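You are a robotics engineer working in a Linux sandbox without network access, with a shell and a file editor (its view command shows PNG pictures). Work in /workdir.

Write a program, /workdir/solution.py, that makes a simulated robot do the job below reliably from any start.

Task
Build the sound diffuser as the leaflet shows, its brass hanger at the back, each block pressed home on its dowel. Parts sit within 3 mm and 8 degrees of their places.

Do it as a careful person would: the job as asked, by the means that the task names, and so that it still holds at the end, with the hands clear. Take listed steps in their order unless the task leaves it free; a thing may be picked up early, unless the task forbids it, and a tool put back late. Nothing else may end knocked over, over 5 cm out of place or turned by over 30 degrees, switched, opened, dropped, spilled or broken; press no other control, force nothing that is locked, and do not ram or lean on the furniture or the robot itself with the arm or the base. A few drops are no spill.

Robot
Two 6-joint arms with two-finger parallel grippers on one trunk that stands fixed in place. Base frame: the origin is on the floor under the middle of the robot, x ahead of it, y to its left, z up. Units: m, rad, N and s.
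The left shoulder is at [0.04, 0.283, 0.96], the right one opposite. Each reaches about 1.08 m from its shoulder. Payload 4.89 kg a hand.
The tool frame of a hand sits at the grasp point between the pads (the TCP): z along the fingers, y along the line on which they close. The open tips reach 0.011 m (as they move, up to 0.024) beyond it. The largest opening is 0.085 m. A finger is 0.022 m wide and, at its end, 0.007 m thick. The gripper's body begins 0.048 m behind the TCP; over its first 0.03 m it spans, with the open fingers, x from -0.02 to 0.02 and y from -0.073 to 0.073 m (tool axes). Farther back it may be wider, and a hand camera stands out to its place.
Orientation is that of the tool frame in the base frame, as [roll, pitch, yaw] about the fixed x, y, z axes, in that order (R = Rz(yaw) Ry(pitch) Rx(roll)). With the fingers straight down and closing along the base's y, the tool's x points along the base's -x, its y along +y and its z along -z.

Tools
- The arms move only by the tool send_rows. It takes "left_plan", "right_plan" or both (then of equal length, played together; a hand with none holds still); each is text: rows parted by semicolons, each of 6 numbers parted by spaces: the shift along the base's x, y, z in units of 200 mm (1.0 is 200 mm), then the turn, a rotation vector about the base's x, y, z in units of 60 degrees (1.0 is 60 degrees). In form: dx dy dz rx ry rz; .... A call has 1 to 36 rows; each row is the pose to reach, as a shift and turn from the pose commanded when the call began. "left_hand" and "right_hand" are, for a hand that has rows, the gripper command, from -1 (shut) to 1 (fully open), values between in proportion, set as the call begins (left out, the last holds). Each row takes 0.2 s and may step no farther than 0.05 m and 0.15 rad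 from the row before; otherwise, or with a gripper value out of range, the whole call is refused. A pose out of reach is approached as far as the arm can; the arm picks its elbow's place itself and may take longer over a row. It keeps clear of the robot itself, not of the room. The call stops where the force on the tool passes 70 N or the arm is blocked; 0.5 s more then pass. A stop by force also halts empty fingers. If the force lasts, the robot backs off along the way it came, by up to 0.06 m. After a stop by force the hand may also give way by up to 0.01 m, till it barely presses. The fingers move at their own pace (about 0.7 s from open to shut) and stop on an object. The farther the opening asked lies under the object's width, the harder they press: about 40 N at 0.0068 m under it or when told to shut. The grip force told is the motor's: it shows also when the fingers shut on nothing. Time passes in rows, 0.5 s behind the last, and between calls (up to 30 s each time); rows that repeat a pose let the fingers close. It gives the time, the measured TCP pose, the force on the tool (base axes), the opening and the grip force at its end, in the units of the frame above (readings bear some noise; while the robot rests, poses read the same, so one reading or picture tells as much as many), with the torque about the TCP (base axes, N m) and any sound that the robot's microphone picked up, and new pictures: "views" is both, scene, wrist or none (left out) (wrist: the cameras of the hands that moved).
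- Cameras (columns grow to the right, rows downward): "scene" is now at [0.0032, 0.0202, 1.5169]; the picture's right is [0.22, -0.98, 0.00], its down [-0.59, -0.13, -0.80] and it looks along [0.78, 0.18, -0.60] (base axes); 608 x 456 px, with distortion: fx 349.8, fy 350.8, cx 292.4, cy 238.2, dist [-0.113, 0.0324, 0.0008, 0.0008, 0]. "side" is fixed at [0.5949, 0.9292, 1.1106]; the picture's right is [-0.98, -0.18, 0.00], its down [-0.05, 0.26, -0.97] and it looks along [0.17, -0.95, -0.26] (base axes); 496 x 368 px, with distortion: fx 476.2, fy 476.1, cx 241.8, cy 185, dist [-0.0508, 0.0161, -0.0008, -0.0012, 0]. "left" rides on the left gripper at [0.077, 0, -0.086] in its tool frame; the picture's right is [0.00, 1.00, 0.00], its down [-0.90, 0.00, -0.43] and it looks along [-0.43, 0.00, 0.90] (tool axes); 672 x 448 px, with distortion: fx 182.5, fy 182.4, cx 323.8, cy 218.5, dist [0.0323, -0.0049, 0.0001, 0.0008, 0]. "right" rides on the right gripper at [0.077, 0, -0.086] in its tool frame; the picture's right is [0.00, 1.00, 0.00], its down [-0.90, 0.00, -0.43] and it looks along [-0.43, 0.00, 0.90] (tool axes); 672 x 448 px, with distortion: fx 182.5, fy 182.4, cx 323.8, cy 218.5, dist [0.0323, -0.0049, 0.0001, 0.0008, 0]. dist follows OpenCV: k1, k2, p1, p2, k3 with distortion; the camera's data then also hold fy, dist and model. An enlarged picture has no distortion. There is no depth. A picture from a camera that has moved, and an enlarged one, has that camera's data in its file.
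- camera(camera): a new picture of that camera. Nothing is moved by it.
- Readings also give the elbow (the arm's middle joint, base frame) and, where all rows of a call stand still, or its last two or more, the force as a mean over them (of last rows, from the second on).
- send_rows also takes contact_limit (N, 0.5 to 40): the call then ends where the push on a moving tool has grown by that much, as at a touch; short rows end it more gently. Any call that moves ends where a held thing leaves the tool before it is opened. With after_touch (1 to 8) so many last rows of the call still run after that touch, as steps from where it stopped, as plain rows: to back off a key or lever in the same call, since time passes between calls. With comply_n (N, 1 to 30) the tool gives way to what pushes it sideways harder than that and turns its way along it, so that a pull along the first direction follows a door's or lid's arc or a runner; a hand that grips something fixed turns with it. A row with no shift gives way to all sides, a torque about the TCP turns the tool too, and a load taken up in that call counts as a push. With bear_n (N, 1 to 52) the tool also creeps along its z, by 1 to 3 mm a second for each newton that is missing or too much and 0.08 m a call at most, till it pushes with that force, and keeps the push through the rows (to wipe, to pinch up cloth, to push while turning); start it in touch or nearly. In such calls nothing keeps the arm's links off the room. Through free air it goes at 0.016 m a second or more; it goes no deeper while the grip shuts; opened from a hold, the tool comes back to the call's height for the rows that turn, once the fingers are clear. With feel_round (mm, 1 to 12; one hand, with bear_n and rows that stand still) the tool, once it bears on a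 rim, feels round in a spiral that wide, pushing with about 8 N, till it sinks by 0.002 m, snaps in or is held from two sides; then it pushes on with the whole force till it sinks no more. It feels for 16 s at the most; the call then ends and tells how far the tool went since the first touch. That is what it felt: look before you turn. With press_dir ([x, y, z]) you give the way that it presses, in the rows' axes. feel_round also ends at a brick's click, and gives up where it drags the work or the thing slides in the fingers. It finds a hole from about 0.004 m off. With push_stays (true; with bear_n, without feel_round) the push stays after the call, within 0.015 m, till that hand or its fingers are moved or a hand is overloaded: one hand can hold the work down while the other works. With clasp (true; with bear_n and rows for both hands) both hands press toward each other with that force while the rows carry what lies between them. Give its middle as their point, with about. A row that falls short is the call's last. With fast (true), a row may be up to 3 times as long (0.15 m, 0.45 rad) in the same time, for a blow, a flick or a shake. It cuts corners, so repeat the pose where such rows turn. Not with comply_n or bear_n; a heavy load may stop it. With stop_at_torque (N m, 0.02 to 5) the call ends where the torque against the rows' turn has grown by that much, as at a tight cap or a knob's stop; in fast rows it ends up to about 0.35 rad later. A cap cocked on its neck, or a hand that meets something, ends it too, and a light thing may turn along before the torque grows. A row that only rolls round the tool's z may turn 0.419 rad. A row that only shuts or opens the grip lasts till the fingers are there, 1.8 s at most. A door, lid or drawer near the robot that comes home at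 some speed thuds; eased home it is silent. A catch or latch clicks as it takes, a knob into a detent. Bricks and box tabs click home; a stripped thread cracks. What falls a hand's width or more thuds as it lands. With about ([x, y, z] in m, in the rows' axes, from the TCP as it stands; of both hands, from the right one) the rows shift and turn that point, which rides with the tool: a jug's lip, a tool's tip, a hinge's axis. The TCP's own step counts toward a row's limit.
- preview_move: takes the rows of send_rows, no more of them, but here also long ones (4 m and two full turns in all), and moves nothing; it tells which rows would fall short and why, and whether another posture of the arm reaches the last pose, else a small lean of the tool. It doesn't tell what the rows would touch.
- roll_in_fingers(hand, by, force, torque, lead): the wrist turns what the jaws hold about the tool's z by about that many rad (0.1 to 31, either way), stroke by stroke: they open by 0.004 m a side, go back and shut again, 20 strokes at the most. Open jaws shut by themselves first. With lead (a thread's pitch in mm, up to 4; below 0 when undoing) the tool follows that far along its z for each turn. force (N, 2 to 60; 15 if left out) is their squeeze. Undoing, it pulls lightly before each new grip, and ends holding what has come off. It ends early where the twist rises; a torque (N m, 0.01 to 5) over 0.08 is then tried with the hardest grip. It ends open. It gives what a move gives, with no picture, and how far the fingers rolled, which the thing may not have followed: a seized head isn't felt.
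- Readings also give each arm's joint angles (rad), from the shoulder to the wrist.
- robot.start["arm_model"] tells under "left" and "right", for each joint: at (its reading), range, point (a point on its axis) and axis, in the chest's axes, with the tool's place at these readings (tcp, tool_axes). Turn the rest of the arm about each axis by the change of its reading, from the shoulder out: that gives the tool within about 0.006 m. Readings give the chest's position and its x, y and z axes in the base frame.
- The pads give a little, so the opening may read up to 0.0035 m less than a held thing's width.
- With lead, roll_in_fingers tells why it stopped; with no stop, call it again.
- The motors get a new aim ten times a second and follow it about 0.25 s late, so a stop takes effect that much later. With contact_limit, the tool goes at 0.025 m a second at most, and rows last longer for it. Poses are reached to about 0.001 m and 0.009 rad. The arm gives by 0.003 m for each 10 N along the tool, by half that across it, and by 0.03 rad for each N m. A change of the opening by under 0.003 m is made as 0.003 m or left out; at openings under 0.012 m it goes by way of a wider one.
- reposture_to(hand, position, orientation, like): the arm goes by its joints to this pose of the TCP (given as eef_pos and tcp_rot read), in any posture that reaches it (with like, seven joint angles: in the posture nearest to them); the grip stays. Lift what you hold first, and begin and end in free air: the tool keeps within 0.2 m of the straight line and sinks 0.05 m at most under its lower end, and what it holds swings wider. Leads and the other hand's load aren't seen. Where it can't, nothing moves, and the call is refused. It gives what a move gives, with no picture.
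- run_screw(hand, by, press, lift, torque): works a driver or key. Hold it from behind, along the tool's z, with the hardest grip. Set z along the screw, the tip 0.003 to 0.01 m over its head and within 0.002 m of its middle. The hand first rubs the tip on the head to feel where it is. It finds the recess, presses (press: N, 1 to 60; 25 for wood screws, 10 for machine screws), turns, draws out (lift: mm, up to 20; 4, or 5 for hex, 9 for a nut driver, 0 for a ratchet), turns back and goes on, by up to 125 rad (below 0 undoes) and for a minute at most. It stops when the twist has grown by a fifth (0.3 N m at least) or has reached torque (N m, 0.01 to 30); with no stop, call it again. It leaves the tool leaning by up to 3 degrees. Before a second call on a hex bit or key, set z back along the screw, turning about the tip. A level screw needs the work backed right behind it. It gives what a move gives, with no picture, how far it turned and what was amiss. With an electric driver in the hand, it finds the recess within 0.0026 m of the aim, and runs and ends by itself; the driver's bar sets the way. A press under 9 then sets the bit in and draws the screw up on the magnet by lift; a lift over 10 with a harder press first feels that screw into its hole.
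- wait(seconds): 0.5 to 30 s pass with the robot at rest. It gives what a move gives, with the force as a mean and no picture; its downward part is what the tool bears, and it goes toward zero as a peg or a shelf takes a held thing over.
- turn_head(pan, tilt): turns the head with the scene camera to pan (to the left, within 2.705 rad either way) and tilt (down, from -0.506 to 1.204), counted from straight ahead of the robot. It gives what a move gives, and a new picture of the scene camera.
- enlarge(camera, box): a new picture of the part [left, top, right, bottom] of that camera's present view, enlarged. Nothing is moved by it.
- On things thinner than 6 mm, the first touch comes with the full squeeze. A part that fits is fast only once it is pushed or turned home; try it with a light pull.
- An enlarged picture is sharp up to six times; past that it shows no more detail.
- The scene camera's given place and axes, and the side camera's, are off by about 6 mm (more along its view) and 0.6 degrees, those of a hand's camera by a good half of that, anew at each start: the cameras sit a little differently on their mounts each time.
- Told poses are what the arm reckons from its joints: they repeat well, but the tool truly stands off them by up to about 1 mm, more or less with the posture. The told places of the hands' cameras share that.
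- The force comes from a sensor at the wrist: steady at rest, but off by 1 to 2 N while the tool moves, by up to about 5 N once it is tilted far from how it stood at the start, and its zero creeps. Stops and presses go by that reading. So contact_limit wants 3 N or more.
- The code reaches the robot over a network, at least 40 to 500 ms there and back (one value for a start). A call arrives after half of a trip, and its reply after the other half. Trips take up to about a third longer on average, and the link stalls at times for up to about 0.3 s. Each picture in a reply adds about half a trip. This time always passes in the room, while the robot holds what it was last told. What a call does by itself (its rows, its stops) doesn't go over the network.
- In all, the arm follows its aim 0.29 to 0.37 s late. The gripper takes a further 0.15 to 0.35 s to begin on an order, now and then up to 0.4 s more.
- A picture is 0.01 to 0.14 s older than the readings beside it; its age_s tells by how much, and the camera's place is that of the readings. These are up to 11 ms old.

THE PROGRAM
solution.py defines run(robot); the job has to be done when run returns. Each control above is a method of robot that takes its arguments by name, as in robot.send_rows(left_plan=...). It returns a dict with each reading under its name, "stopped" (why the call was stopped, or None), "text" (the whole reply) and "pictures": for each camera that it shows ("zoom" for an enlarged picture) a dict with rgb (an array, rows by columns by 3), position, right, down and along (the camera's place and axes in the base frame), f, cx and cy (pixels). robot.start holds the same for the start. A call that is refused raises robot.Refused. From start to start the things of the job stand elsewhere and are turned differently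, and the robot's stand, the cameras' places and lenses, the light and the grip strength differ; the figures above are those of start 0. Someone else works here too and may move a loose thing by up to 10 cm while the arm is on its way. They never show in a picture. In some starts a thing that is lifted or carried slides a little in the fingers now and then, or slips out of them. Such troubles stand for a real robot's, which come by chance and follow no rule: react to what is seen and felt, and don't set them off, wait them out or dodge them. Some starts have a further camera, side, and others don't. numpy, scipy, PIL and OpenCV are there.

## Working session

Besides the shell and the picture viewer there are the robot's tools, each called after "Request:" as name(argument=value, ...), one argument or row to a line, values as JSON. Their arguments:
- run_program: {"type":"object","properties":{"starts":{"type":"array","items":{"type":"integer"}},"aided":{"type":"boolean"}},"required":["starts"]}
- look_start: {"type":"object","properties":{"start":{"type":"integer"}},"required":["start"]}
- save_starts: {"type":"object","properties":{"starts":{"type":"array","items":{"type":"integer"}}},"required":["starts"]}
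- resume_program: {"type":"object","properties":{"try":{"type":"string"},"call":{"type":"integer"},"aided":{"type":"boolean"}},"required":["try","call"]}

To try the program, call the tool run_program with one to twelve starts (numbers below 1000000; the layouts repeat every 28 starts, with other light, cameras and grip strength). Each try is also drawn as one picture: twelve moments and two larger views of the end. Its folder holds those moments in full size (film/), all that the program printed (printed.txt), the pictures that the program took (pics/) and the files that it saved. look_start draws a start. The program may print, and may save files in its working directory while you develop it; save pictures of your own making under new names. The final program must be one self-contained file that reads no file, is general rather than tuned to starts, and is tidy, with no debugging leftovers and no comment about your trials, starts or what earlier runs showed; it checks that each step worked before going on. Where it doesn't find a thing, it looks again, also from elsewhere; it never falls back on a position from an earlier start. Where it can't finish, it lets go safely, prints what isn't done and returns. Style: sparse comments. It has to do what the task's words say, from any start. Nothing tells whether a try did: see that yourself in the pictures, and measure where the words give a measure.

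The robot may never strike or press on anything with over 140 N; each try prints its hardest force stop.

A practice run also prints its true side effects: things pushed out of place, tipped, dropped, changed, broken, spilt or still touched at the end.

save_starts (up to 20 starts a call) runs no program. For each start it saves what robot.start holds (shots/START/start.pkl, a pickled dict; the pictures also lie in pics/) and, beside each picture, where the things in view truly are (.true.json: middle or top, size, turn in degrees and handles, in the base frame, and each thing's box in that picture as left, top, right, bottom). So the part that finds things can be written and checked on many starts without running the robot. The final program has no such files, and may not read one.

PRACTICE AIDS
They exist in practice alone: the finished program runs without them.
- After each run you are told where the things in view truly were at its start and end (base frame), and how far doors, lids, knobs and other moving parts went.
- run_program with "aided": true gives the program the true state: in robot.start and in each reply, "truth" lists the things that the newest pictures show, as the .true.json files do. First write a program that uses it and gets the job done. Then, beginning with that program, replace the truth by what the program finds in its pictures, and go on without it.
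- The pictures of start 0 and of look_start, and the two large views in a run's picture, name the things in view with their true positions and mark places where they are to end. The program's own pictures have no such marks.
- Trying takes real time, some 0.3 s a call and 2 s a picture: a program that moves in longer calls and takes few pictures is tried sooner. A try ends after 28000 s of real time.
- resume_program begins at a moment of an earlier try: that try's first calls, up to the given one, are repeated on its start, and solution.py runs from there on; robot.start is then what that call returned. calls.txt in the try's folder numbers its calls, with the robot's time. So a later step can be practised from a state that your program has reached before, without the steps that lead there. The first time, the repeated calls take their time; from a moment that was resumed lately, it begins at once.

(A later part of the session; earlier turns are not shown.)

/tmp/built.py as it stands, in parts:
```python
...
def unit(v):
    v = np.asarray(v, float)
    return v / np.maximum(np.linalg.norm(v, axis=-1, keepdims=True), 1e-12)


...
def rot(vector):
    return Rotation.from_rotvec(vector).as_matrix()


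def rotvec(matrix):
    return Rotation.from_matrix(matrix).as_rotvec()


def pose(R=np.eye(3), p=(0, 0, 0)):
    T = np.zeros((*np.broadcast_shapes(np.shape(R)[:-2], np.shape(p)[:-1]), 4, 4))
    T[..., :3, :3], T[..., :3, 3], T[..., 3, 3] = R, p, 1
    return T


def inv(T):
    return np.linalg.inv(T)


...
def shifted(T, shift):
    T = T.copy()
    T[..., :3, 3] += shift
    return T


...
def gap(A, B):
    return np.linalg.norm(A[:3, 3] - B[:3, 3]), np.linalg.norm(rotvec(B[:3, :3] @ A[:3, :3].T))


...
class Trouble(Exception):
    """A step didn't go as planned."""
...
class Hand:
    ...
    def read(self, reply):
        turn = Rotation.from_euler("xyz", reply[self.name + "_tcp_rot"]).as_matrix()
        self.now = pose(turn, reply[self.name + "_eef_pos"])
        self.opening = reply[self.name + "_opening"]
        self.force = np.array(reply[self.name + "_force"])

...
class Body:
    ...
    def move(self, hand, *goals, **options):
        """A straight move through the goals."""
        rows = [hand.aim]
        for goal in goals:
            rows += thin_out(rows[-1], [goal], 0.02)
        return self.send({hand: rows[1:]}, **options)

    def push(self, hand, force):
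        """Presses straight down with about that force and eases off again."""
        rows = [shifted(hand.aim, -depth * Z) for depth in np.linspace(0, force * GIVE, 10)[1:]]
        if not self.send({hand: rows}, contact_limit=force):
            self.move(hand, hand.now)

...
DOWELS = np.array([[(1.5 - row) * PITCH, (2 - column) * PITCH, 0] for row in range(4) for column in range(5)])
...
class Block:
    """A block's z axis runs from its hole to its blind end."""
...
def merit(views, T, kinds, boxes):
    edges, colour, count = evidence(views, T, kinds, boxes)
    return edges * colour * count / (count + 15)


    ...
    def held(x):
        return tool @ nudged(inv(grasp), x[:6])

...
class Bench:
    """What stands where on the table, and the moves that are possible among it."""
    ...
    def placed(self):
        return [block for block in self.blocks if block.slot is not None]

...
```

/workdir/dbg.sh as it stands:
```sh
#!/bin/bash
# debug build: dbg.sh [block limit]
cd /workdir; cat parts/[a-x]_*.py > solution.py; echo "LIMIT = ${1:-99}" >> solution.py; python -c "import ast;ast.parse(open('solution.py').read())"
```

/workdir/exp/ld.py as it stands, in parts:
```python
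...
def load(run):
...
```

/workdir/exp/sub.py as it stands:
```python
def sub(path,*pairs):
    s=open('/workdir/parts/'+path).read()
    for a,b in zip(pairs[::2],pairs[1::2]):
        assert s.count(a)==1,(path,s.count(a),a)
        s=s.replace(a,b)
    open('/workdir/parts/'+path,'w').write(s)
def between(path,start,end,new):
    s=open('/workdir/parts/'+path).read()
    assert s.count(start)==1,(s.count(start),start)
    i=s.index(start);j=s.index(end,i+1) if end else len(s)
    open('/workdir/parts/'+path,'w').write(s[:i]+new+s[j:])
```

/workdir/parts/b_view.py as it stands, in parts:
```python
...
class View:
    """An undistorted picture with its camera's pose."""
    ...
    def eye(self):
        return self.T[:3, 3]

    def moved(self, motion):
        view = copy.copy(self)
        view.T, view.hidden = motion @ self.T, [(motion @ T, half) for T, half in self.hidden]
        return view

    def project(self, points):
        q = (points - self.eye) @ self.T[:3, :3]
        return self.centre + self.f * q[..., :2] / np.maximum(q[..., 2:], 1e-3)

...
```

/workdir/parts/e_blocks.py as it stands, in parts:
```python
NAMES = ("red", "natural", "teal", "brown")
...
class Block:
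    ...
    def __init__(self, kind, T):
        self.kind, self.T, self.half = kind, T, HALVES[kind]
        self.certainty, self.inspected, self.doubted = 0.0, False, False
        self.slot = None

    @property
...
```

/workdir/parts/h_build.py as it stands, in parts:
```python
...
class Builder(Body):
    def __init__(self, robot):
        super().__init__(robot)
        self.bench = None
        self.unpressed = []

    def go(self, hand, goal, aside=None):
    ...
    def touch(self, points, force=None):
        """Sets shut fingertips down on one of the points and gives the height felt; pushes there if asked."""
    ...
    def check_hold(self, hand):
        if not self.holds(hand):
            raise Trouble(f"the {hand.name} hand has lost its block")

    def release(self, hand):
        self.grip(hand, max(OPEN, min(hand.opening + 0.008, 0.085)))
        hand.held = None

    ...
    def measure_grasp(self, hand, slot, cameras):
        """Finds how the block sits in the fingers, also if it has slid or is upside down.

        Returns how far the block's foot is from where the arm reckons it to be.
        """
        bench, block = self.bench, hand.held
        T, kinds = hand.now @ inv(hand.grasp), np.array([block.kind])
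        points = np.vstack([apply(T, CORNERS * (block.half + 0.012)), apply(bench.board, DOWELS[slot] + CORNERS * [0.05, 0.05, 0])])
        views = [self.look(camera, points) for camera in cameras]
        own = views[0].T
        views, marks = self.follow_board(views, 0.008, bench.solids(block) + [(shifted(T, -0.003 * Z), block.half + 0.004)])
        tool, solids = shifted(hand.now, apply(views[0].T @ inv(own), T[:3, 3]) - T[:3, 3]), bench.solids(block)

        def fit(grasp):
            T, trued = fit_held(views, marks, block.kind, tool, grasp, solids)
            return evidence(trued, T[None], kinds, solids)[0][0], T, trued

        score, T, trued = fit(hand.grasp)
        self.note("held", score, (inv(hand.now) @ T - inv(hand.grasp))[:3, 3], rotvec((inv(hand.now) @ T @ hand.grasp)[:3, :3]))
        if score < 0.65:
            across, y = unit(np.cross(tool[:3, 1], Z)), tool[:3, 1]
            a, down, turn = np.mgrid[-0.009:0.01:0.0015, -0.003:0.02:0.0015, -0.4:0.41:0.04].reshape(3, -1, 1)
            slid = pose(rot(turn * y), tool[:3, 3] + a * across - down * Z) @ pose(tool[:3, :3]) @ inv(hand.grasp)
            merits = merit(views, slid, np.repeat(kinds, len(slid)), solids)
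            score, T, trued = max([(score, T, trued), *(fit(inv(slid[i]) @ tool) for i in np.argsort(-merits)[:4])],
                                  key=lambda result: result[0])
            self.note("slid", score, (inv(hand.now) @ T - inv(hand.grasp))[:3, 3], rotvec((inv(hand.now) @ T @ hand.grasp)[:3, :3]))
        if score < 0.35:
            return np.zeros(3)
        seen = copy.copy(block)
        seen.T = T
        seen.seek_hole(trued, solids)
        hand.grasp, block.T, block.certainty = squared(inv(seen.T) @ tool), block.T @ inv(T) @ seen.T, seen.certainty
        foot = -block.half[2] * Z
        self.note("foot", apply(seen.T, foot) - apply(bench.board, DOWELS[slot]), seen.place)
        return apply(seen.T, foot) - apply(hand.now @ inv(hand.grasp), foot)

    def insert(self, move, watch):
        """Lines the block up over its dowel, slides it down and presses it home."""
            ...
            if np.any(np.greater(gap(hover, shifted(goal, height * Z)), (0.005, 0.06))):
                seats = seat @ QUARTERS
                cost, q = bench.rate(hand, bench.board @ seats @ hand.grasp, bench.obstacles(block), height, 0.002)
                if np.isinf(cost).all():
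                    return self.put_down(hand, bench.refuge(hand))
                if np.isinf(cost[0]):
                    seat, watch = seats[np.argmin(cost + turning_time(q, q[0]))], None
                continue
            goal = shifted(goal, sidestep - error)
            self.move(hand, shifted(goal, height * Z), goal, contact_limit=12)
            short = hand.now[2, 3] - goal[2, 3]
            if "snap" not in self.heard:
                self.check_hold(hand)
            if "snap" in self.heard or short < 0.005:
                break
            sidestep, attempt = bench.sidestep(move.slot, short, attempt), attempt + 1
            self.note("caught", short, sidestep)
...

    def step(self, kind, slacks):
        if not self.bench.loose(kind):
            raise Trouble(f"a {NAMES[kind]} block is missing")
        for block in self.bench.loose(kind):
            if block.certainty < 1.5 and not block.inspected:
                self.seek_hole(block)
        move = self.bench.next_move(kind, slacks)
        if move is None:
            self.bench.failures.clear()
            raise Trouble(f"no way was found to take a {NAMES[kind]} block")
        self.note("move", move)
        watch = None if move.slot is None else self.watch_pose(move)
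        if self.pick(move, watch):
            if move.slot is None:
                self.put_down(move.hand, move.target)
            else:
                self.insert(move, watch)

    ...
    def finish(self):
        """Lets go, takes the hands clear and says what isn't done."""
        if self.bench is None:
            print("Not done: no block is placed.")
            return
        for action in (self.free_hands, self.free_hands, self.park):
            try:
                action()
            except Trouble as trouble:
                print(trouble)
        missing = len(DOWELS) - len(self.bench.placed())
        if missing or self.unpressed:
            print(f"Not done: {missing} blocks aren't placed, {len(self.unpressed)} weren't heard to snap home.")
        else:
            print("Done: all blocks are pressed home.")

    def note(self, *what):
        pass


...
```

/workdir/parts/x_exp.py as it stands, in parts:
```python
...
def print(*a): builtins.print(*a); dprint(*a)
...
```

View /workdir/pics/m.png

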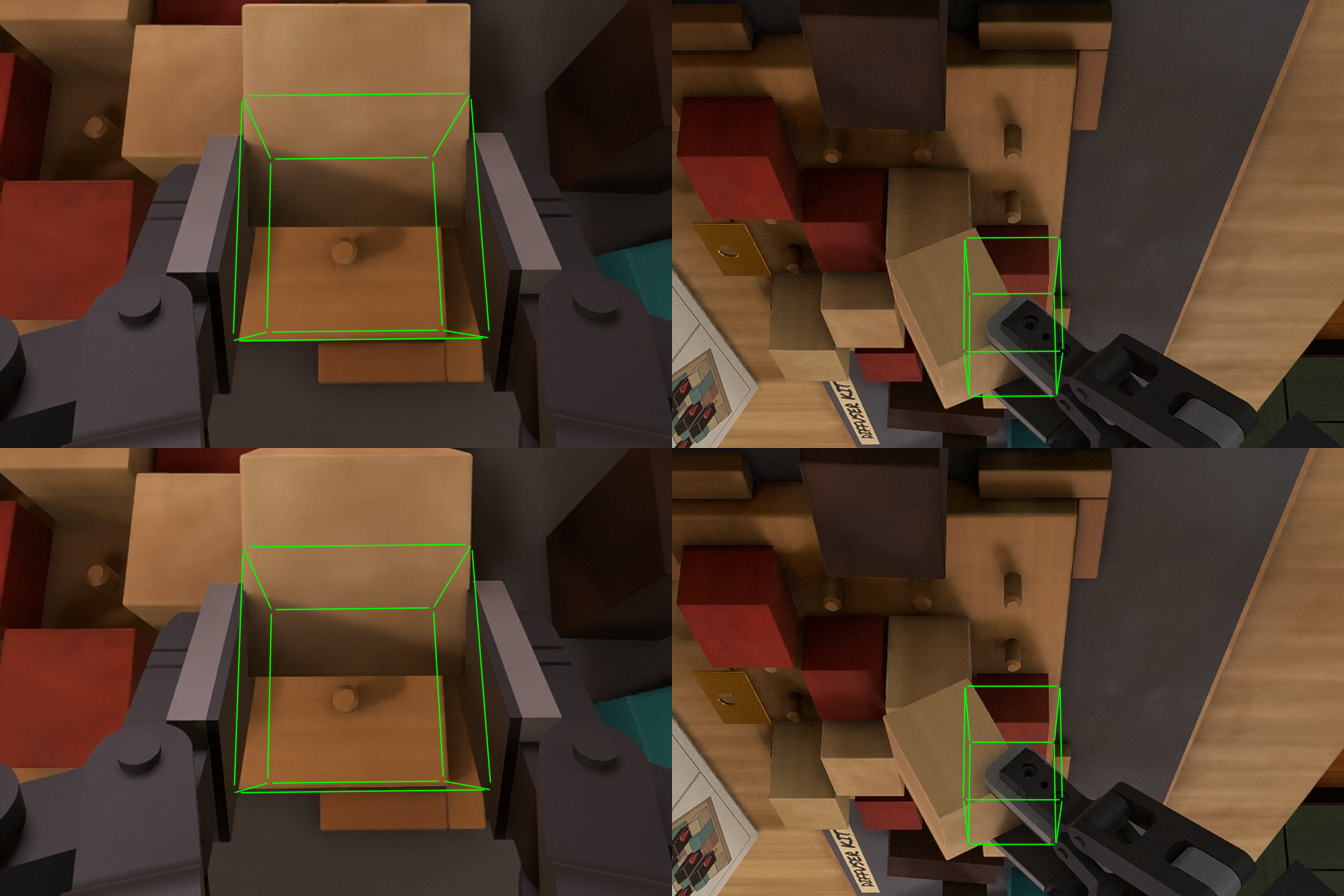

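```bash
cd /workdir && python - <<'E'
import sys;sys.path.insert(0,'exp')
from sub import *
s=open('parts/h_build.py').read()
a=s.index("        if score < 0.65:\n            across, y");b=s.index("        seen = copy.copy(block)")
s=s[:a]+'''        for bar, shrink, scope in ((0.65, 2, 1), (0.55, 4, 2.2)):
            if score < bar:
                grid = np.mgrid[-0.012:0.013:0.0015, -0.008:0.02:0.0015, -0.4:0.41:0.04].reshape(3, -1, 1)
                out, down, turn = scope * grid
                places = tool[:3, 3] + out * unit(np.cross(tool[:3, 1], Z)) - down * Z
                slid = pose(rot(turn * tool[:3, 1]) @ tool[:3, :3], places) @ inv(hand.grasp)
                merits = merit([view.shrunk(shrink) for view in views], slid, np.repeat(kinds, len(slid)), solids)
                score, T, trued = max([(score, T, trued), *(fit(inv(slid[i]) @ tool) for i in np.argsort(-merits)[:6])],
                                      key=lambda result: result[0])
                self.note("slid", score, (inv(hand.now) @ T - inv(hand.grasp))[:3, 3], rotvec((inv(hand.now) @ T @ hand.grasp)[:3, :3]))
        if score < 0.4:
            return None
'''+s[b:]
open('parts/h_build.py','w').write(s)
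sub('b_view.py','''    def project(self, points):''','''    def shrunk(self, factor):
        """A coarser copy, in which a rough guess already meets the edges."""
        view = self.moved(np.eye(4))
        view.image = cv2.resize(self.image, None, fx=1 / factor, fy=1 / factor, interpolation=cv2.INTER_AREA)
        view.f, view.centre = self.f / factor, (self.centre + 0.5) / factor - 0.5
        for cached in ("tint", "strokes", "grain"):
            vars(view).pop(cached, None)
        return view

    def project(self, points):''')
E
cd exp; cat > mg.py <<'E'
from ins2 import *
import types
def setup(r):
    b=Builder.__new__(Builder);h=types.SimpleNamespace(now=r['now'],grasp=r['grasp'],name=r['hand'])
    h.held=Block(r['kind'],r['now']@inv(r['grasp']));h.held.certainty=10
    b.bench=Bench([],r['board'],r['plan']);b.bench.tray=r['tray']
    for k,T,s in r['blocks']: x=Block(k,T);x.slot=s;b.bench.blocks.append(x)
    b.bench.blocks.append(h.held);V=[]
    for v in r['views']:
        w=View.__new__(View);w.__dict__.update(v);w.image=v['image'].astype(np.float32);V.append(w)
    it=iter(V);b.look=lambda *a,**k:next(it);b.notes=[];b.note=lambda *a:b.notes.append(a)
    return b,h,V
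def meas(r,grasp=None):
    b,h,V=setup(r)
    if grasp is not None: h.grasp=grasp
    e=b.measure_grasp(h,r['slot'],V);sc=[round(float(n[1]),2) for n in b.notes if n[0] in('held','slid')]
    return e,h.grasp,sc
if __name__=='__main__':
    part=int(sys.argv[1]);rng=np.random.default_rng(part)
    R=[r for f in sorted(glob.glob('/workdir/exp/ins/*.pkl')) for r in pickle.load(open(f,'rb'))]
    for r in R[part::2]:
        if r['run']=='017_start58' and 219<r['n']<246:
            t=time.process_time();e,g,sc=meas(r);print('real',r['n'],sc,np.round(gap(inv(g),inv(r['grasp'])),3),round(time.process_time()-t,1))
    res=[]
    for r in R[part::6]:
        if r['run']=='017_start58' and 219<r['n']<246: continue
        big=rng.random()<.6;k=2.2 if big else 1;tool=r['now']
        out,down,turn=k*rng.uniform([-.011,-.003,-.37],[.011,.017,.37])
        wrong=r['grasp2']@inv(tool)@pose(rot(turn*tool[:3,1])@tool[:3,:3],tool[:3,3]+out*unit(np.cross(tool[:3,1],Z))-down*Z)
        t=time.process_time();e,g,sc=meas(r,wrong);d=gap(inv(g),inv(r['grasp2']));ok=e is not None and d[0]<.0015 and d[1]<.03
        res.append((big,ok,e is None,time.process_time()-t))
        if not ok: print(r['run'],r['n'],'kind',r['kind'],np.round([out,down,turn],3),sc,np.round(d,3),flush=True)
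    A=np.array(res,float)
    for big in(0,1): print('big',big,(A[:,0]==big).sum(),A[A[:,0]==big,1:].mean(0))
E
(OMP_NUM_THREADS=1 python mg.py 0 > /tmp/f0.txt 2>&1 & OMP_NUM_THREADS=1 python mg.py 1 > /tmp/f1.txt 2>&1; wait); cat /tmp/f0.txt /tmp/f1.txt | grep -v Warn | tail -60
```

```text
real 224 [0.09, 0.34, 0.72] [0.026 0.44 ] 2.1
real 232 [0.15, 0.31, 0.71] [0.026 0.501] 2.0
real 240 [0.14, 0.3, 0.72] [0.027 0.496] 2.0
big 0 14 [1.     0.     0.9125]
big 1 27 [1.     0.     1.5317]
real 220 [0.14, 0.35, 0.74] [0.026 0.426] 1.9
real 228 [0.12, 0.32, 0.71] [0.027 0.488] 2.1
real 236 [0.1, 0.24, 0.7] [0.026 0.498] 2.0
real 244 [0.13, 0.3, 0.73] [0.027 0.504] 1.9
big 0 16 [1.    0.    1.139]
big 1 23 [1.     0.     1.4285]
```

```bash
cd /workdir && python - <<'E'
import sys;sys.path.insert(0,'exp')
from sub import *
s=open('parts/h_build.py').read()
a=s.index("            goal = shifted(goal, sidestep - error)");b=s.index("    def step(self, kind, slacks):")
s=s[:a]+'''            goal = shifted(goal, sidestep if error is None else sidestep - error)
            self.move(hand, shifted(goal, height * Z), goal, contact_limit=12)
            short = hand.now[2, 3] - goal[2, 3]
            if "snap" not in self.heard:
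                self.check_hold(hand)
            if "snap" in self.heard or short < 0.005:
                block.T, block.slot, bench.failures = bench.board @ seat, move.slot, []
                return self.press_home(hand, block)
            if error is None:
                break
            sidestep, attempt = bench.sidestep(move.slot, short, attempt), attempt + 1
            self.note("caught", short, sidestep)
        block.certainty, block.inspected = 0.0, False
        bench.failures.append(goal)
        raise Trouble(f"a {NAMES[block.kind]} block wouldn't go onto its dowel")

    def press_home(self, hand, block):
        """Presses the block till it snaps: first in the grip, then harder with the fingertips on its top."""
        if "snap" not in self.heard:
            self.push(hand, 25)
        self.release(hand)
        top = block.place + block.half[2] * Z
        for force in (33, 40, 40):
            block.home = "snap" in self.heard
            if block.home:
                return
            height = self.touch([top], force)
            if "snap" not in self.heard and (height is None or abs(height - top[2]) > 0.005):
                block.slot = None
                raise Trouble(f"a {NAMES[block.kind]} block isn't on its dowel")
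        block.home = "snap" in self.heard

'''+s[b:]
open('parts/h_build.py','w').write(s)
sub('h_build.py','''        self.bench = None
        self.unpressed = []
''','''        self.bench = None
''','''        Returns how far the block's foot is from where the arm reckons it to be.
''','''        Returns how far the block's foot is from where the arm reckons it to be; None if it isn't made out.
''','''        missing = len(DOWELS) - len(self.bench.placed())
        if missing or self.unpressed:
            print(f"Not done: {missing} blocks aren't placed, {len(self.unpressed)} weren't heard to snap home.")
''','''        placed = self.bench.placed()
        missing, unpressed = len(DOWELS) - len(placed), sum(not block.home for block in placed)
        if missing or unpressed:
            print(f"Not done: {missing} blocks aren't placed, {unpressed} weren't heard to snap home.")
''')
sub('e_blocks.py','        self.slot = None\n','        self.slot, self.home = None, False\n')
E
grep -n "unpressed" -r parts exp/mock.py; sed -n '/def press_home/,/def step/p' parts/h_build.py
```

```text
parts/h_build.py:391:        missing, unpressed = len(DOWELS) - len(placed), sum(not block.home for block in placed)
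parts/h_build.py:392:        if missing or unpressed:
parts/h_build.py:393:            print(f"Not done: {missing} blocks aren't placed, {unpressed} weren't heard to snap home.")
    def press_home(self, hand, block):
        """Presses the block till it snaps: first in the grip, then harder with the fingertips on its top."""
        if "snap" not in self.heard:
            self.push(hand, 25)
        self.release(hand)
        top = block.place + block.half[2] * Z
        for force in (33, 40, 40):
            block.home = "snap" in self.heard
            if block.home:
                return
            height = self.touch([top], force)
            if "snap" not in self.heard and (height is None or abs(height - top[2]) > 0.005):
                block.slot = None
                raise Trouble(f"a {NAMES[block.kind]} block isn't on its dowel")
        block.home = "snap" in self.heard

    def step(self, kind, slacks):
```

```bash
cd /workdir && ./dbg.sh && cat >> solution.py <<'E'
_push = Builder.push
def _weak(self, hand, force):
    if force != 25 or len(self.bench.placed()) % 2 == 0: _push(self, hand, force)
Builder.push = _weak
E
cd exp && OMP_NUM_THREADS=1 timeout 500 python mock.py 16 -t 0.1 | tail -3; cd ..; tail -5 solution.py
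```

```text
   [mock 513] slide [-0.002 -0.     0.008  0.     0.016  0.   ]
Done: all blocks are pressed home.
RESULT 16 placed 20 clock 536 cpu 23 pics 81 calls 245 maxerr 0.0003 {'slide': 2}
LIMIT = 99
_push = Builder.push
def _weak(self, hand, force):
    if force != 25 or len(self.bench.placed()) % 2 == 0: _push(self, hand, force)
Builder.push = _weak
```

Request:
run_program(
  starts=[72,65,66,67],
)

```text
start 72: the program ran to its end; ended at 705 s after 337 calls; force stops 0; side effects: none; picture: runs/018_start72/film.png
truly, at the start (base frame, m): diffuser block middle [0.783, 0.03, 0.779], turned -86.0 degrees; diffuser block middle [0.972, -0.098, 0.773], turned -155.0 degrees; diffuser block middle [0.783, 0.1, 0.769], turned -90.0 degrees; diffuser block middle [0.852, -0.075, 0.789], turned -90.0 degrees; diffuser block middle [0.783, -0.04, 0.779], turned -91.0 degrees; diffuser block middle [0.852, -0.215, 0.789], turned -89.0 degrees; diffuser block middle [0.703, 0.409, 0.76], turned -68.0 degrees; diffuser block middle [0.946, 0.253, 0.773], turned -15.0 degrees; diffuser block middle [0.852, 0.258, 0.773], turned -119.0 degrees; diffuser block middle [0.922, 0.391, 0.773], turned 110.0 degrees; diffuser block middle [0.709, 0.196, 0.76], turned -38.0 degrees; diffuser block middle [0.852, -0.145, 0.789], turned -92.0 degrees; diffuser block middle [0.783, -0.11, 0.779], turned -93.0 degrees; diffuser block middle [0.778, 0.269, 0.769], turned -136.0 degrees; diffuser block middle [0.852, 0.345, 0.789], turned -91.0 degrees; diffuser block middle [0.971, -0.162, 0.773], turned -136.0 degrees
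truly, at the end (base frame, m): diffuser block middle [0.881, 0.179, 0.797], turned -90.0 degrees; diffuser block middle [0.881, 0.139, 0.817], turned 180.0 degrees; diffuser block middle [0.881, 0.099, 0.787], turned -90.0 degrees; diffuser block middle [0.961, 0.139, 0.807], turned -90.0 degrees; diffuser block middle [1.001, 0.139, 0.797], turned -90.0 degrees; diffuser block middle [0.881, 0.059, 0.807], turned -90.0 degrees; diffuser block middle [1.001, 0.019, 0.787], turned -180.0 degrees; diffuser block middle [1.001, 0.179, 0.817], turned 180.0 degrees; diffuser block middle [0.881, 0.019, 0.797], turned -180.0 degrees; diffuser block middle [1.001, 0.059, 0.817], turned 180.0 degrees; diffuser block middle [0.961, 0.059, 0.787], turned -90.0 degrees; diffuser block middle [0.961, 0.019, 0.807], turned -90.0 degrees; diffuser block middle [0.961, 0.099, 0.797], turned -90.0 degrees; diffuser block middle [0.921, 0.139, 0.787], turned 180.0 degrees; diffuser block middle [0.921, 0.179, 0.807], turned -90.0 degrees; diffuser block middle [0.921, 0.099, 0.817], turned -180.0 degrees
a brown block doesn't show where it was; looking again
Done: all blocks are pressed home.
clock 705.0 cpu 32.996383678

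start 65: the program ran to its end; ended at 608 s after 299 calls; force stops 0; side effects: none; picture: runs/018_start65/film.png
truly, at the start (base frame, m): diffuser block middle [0.783, -0.07, 0.779], turned -86.0 degrees; diffuser block middle [0.96, -0.172, 0.773], turned 16.0 degrees; diffuser block middle [0.81, 0.013, 0.769], turned -94.0 degrees; diffuser block middle [0.852, -0.175, 0.789], turned -90.0 degrees; diffuser block middle [0.715, -0.112, 0.764], turned -124.0 degrees; diffuser block middle [0.852, -0.315, 0.789], turned -89.0 degrees; diffuser block middle [0.701, 0.3, 0.76], turned 149.0 degrees; diffuser block middle [0.921, 0.175, 0.799], turned -88.0 degrees; diffuser block middle [0.84, 0.185, 0.773], turned 73.0 degrees; diffuser block middle [0.921, 0.245, 0.799], turned -93.0 degrees; diffuser block middle [0.795, 0.107, 0.769], turned -169.0 degrees; diffuser block middle [0.852, -0.245, 0.789], turned -92.0 degrees; diffuser block middle [0.736, -0.183, 0.769], turned 180.0 degrees; diffuser block middle [0.714, 0.104, 0.76], turned 69.0 degrees; diffuser block middle [0.852, 0.245, 0.789], turned -91.0 degrees; diffuser block middle [0.938, -0.289, 0.773], turned 169.0 degrees
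truly, at the end (base frame, m): diffuser block middle [0.921, -0.041, 0.797], turned -90.0 degrees; diffuser block middle [0.881, 0.039, 0.817], turned -180.0 degrees; diffuser block middle [0.881, -0.001, 0.787], turned -89.0 degrees; diffuser block middle [1.001, -0.001, 0.807], turned 0.0 degrees; diffuser block middle [0.881, -0.081, 0.797], turned -180.0 degrees; diffuser block middle [0.881, -0.041, 0.807], turned -90.0 degrees; diffuser block middle [0.921, 0.039, 0.787], turned 90.0 degrees; diffuser block middle [1.001, 0.079, 0.817], turned -90.0 degrees; diffuser block middle [0.961, -0.001, 0.797], turned -180.0 degrees; diffuser block middle [0.921, -0.001, 0.817], turned -90.0 degrees; diffuser block middle [1.001, -0.081, 0.787], turned -180.0 degrees; diffuser block middle [0.961, -0.081, 0.807], turned 180.0 degrees; diffuser block middle [0.881, 0.079, 0.797], turned 180.0 degrees; diffuser block middle [0.961, 0.079, 0.787], turned 0.0 degrees; diffuser block middle [0.961, 0.039, 0.807], turned -90.0 degrees; diffuser block middle [1.001, -0.041, 0.817], turned -180.0 degrees
Done: all blocks are pressed home.
clock 608.0 cpu 30.285898355

start 66: the program ran to its end; ended at 717 s after 324 calls; force stops 0; side effects: none; picture: runs/018_start66/film.png
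truly, at the start (base frame, m): diffuser block middle [0.701, -0.037, 0.771], turned 180.0 degrees; diffuser block middle [0.904, -0.115, 0.773], turned -177.0 degrees; diffuser block middle [0.733, 0.05, 0.769], turned -90.0 degrees; diffuser block middle [0.756, -0.134, 0.773], turned -58.0 degrees; diffuser block middle [0.678, -0.101, 0.764], turned -135.0 degrees; diffuser block middle [0.802, -0.265, 0.789], turned -89.0 degrees; diffuser block middle [0.743, 0.448, 0.76], turned 109.0 degrees; diffuser block middle [0.871, 0.225, 0.799], turned -88.0 degrees; diffuser block middle [0.802, 0.225, 0.779], turned -87.0 degrees; diffuser block middle [0.871, 0.295, 0.799], turned -93.0 degrees; diffuser block middle [0.654, 0.173, 0.76], turned 40.0 degrees; diffuser block middle [0.789, -0.206, 0.773], turned 88.0 degrees; diffuser block middle [0.665, -0.179, 0.764], turned 170.0 degrees; diffuser block middle [0.704, 0.251, 0.768], turned -38.0 degrees; diffuser block middle [0.802, 0.295, 0.789], turned -91.0 degrees; diffuser block middle [0.92, -0.211, 0.773], turned -175.0 degrees
truly, at the end (base frame, m): diffuser block middle [0.871, 0.01, 0.797], turned -180.0 degrees; diffuser block middle [0.831, 0.09, 0.817], turned 180.0 degrees; diffuser block middle [0.951, -0.03, 0.787], turned -90.0 degrees; diffuser block middle [0.911, 0.09, 0.807], turned 180.0 degrees; diffuser block middle [0.911, 0.05, 0.797], turned 180.0 degrees; diffuser block middle [0.911, -0.03, 0.807], turned -89.0 degrees; diffuser block middle [0.911, 0.13, 0.787], turned 0.0 degrees; diffuser block middle [0.951, 0.13, 0.817], turned -90.0 degrees; diffuser block middle [0.831, 0.13, 0.797], turned -90.0 degrees; diffuser block middle [0.871, 0.05, 0.817], turned -180.0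 degrees; diffuser block middle [0.871, 0.09, 0.787], turned 90.0 degrees; diffuser block middle [0.951, 0.05, 0.807], turned 180.0 degrees; diffuser block middle [0.951, 0.09, 0.797], turned 180.0 degrees; diffuser block middle [0.831, 0.05, 0.787], turned 0.0 degrees; diffuser block middle [0.871, 0.13, 0.807], turned -90.0 degrees; diffuser block middle [0.951, 0.01, 0.817], turned -180.0 degrees
a brown block doesn't show where it was; looking again
Done: all blocks are pressed home.
clock 717.2 cpu 32.982917028

start 67: the program ran to its end; ended at 969 s after 411 calls; force stops 0; side effects: none; picture: runs/018_start67/film.png
truly, at the start (base frame, m): diffuser block middle [0.783, -0.07, 0.779], turned -86.0 degrees; diffuser block middle [0.918, -0.156, 0.773], turned 12.0 degrees; diffuser block middle [0.793, -0.015, 0.769], turned 82.0 degrees; diffuser block middle [0.852, -0.175, 0.789], turned -90.0 degrees; diffuser block middle [0.705, -0.072, 0.764], turned 48.0 degrees; diffuser block middle [0.852, -0.315, 0.789], turned -89.0 degrees; diffuser block middle [0.735, 0.26, 0.764], turned 161.0 degrees; diffuser block middle [0.921, 0.175, 0.799], turned -88.0 degrees; diffuser block middle [0.859, 0.18, 0.773], turned -23.0 degrees; diffuser block middle [0.921, 0.245, 0.799], turned -93.0 degrees; diffuser block middle [0.783, 0.14, 0.769], turned -90.0 degrees; diffuser block middle [0.852, -0.245, 0.789], turned -92.0 degrees; diffuser block middle [0.717, -0.186, 0.764], turned -102.0 degrees; diffuser block middle [0.767, 0.192, 0.769], turned -4.0 degrees; diffuser block middle [0.852, 0.245, 0.789], turned -91.0 degrees; diffuser block middle [0.938, -0.286, 0.773], turned -89.0 degrees
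truly, at the end (base frame, m): diffuser block middle [0.921, -0.04, 0.797], turned -90.0 degrees; diffuser block middle [0.881, 0.04, 0.817], turned 180.0 degrees; diffuser block middle [0.961, -0.04, 0.787], turned 0.0 degrees; diffuser block middle [1.001, 0.0, 0.807], turned 0.0 degrees; diffuser block middle [0.961, 0.0, 0.797], turned 180.0 degrees; diffuser block middle [0.881, -0.04, 0.807], turned -90.0 degrees; diffuser block middle [0.881, 0.0, 0.787], turned 91.0 degrees; diffuser block middle [1.001, 0.08, 0.817], turned -90.0 degrees; diffuser block middle [0.881, -0.08, 0.797], turned 180.0 degrees; diffuser block middle [0.921, 0.0, 0.817], turned -90.0 degrees; diffuser block middle [0.961, 0.08, 0.787], turned -180.0 degrees; diffuser block middle [0.961, -0.08, 0.807], turned -180.0 degrees; diffuser block middle [0.881, 0.08, 0.797], turned -179.0 degrees; diffuser block middle [0.921, 0.04, 0.787], turned 0.0 degrees; diffuser block middle [0.961, 0.04, 0.807], turned -90.0 degrees; diffuser block middle [1.001, -0.04, 0.817], turned -180.0 degrees
a move was stopped (stopped in row 4 (left hand): the held thing left the tool; the commanded pose is now the measured one); looking again
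a move was stopped (stopped in row 9 (right hand): the held thing left the tool; the commanded pose is now the measured one); looking again
a move was stopped (stopped in row 9 (right hand): the held thing left the tool; the commanded pose is now the measured one); looking again
Done: all blocks are pressed home.
clock 968.6 cpu 42.522381581
```

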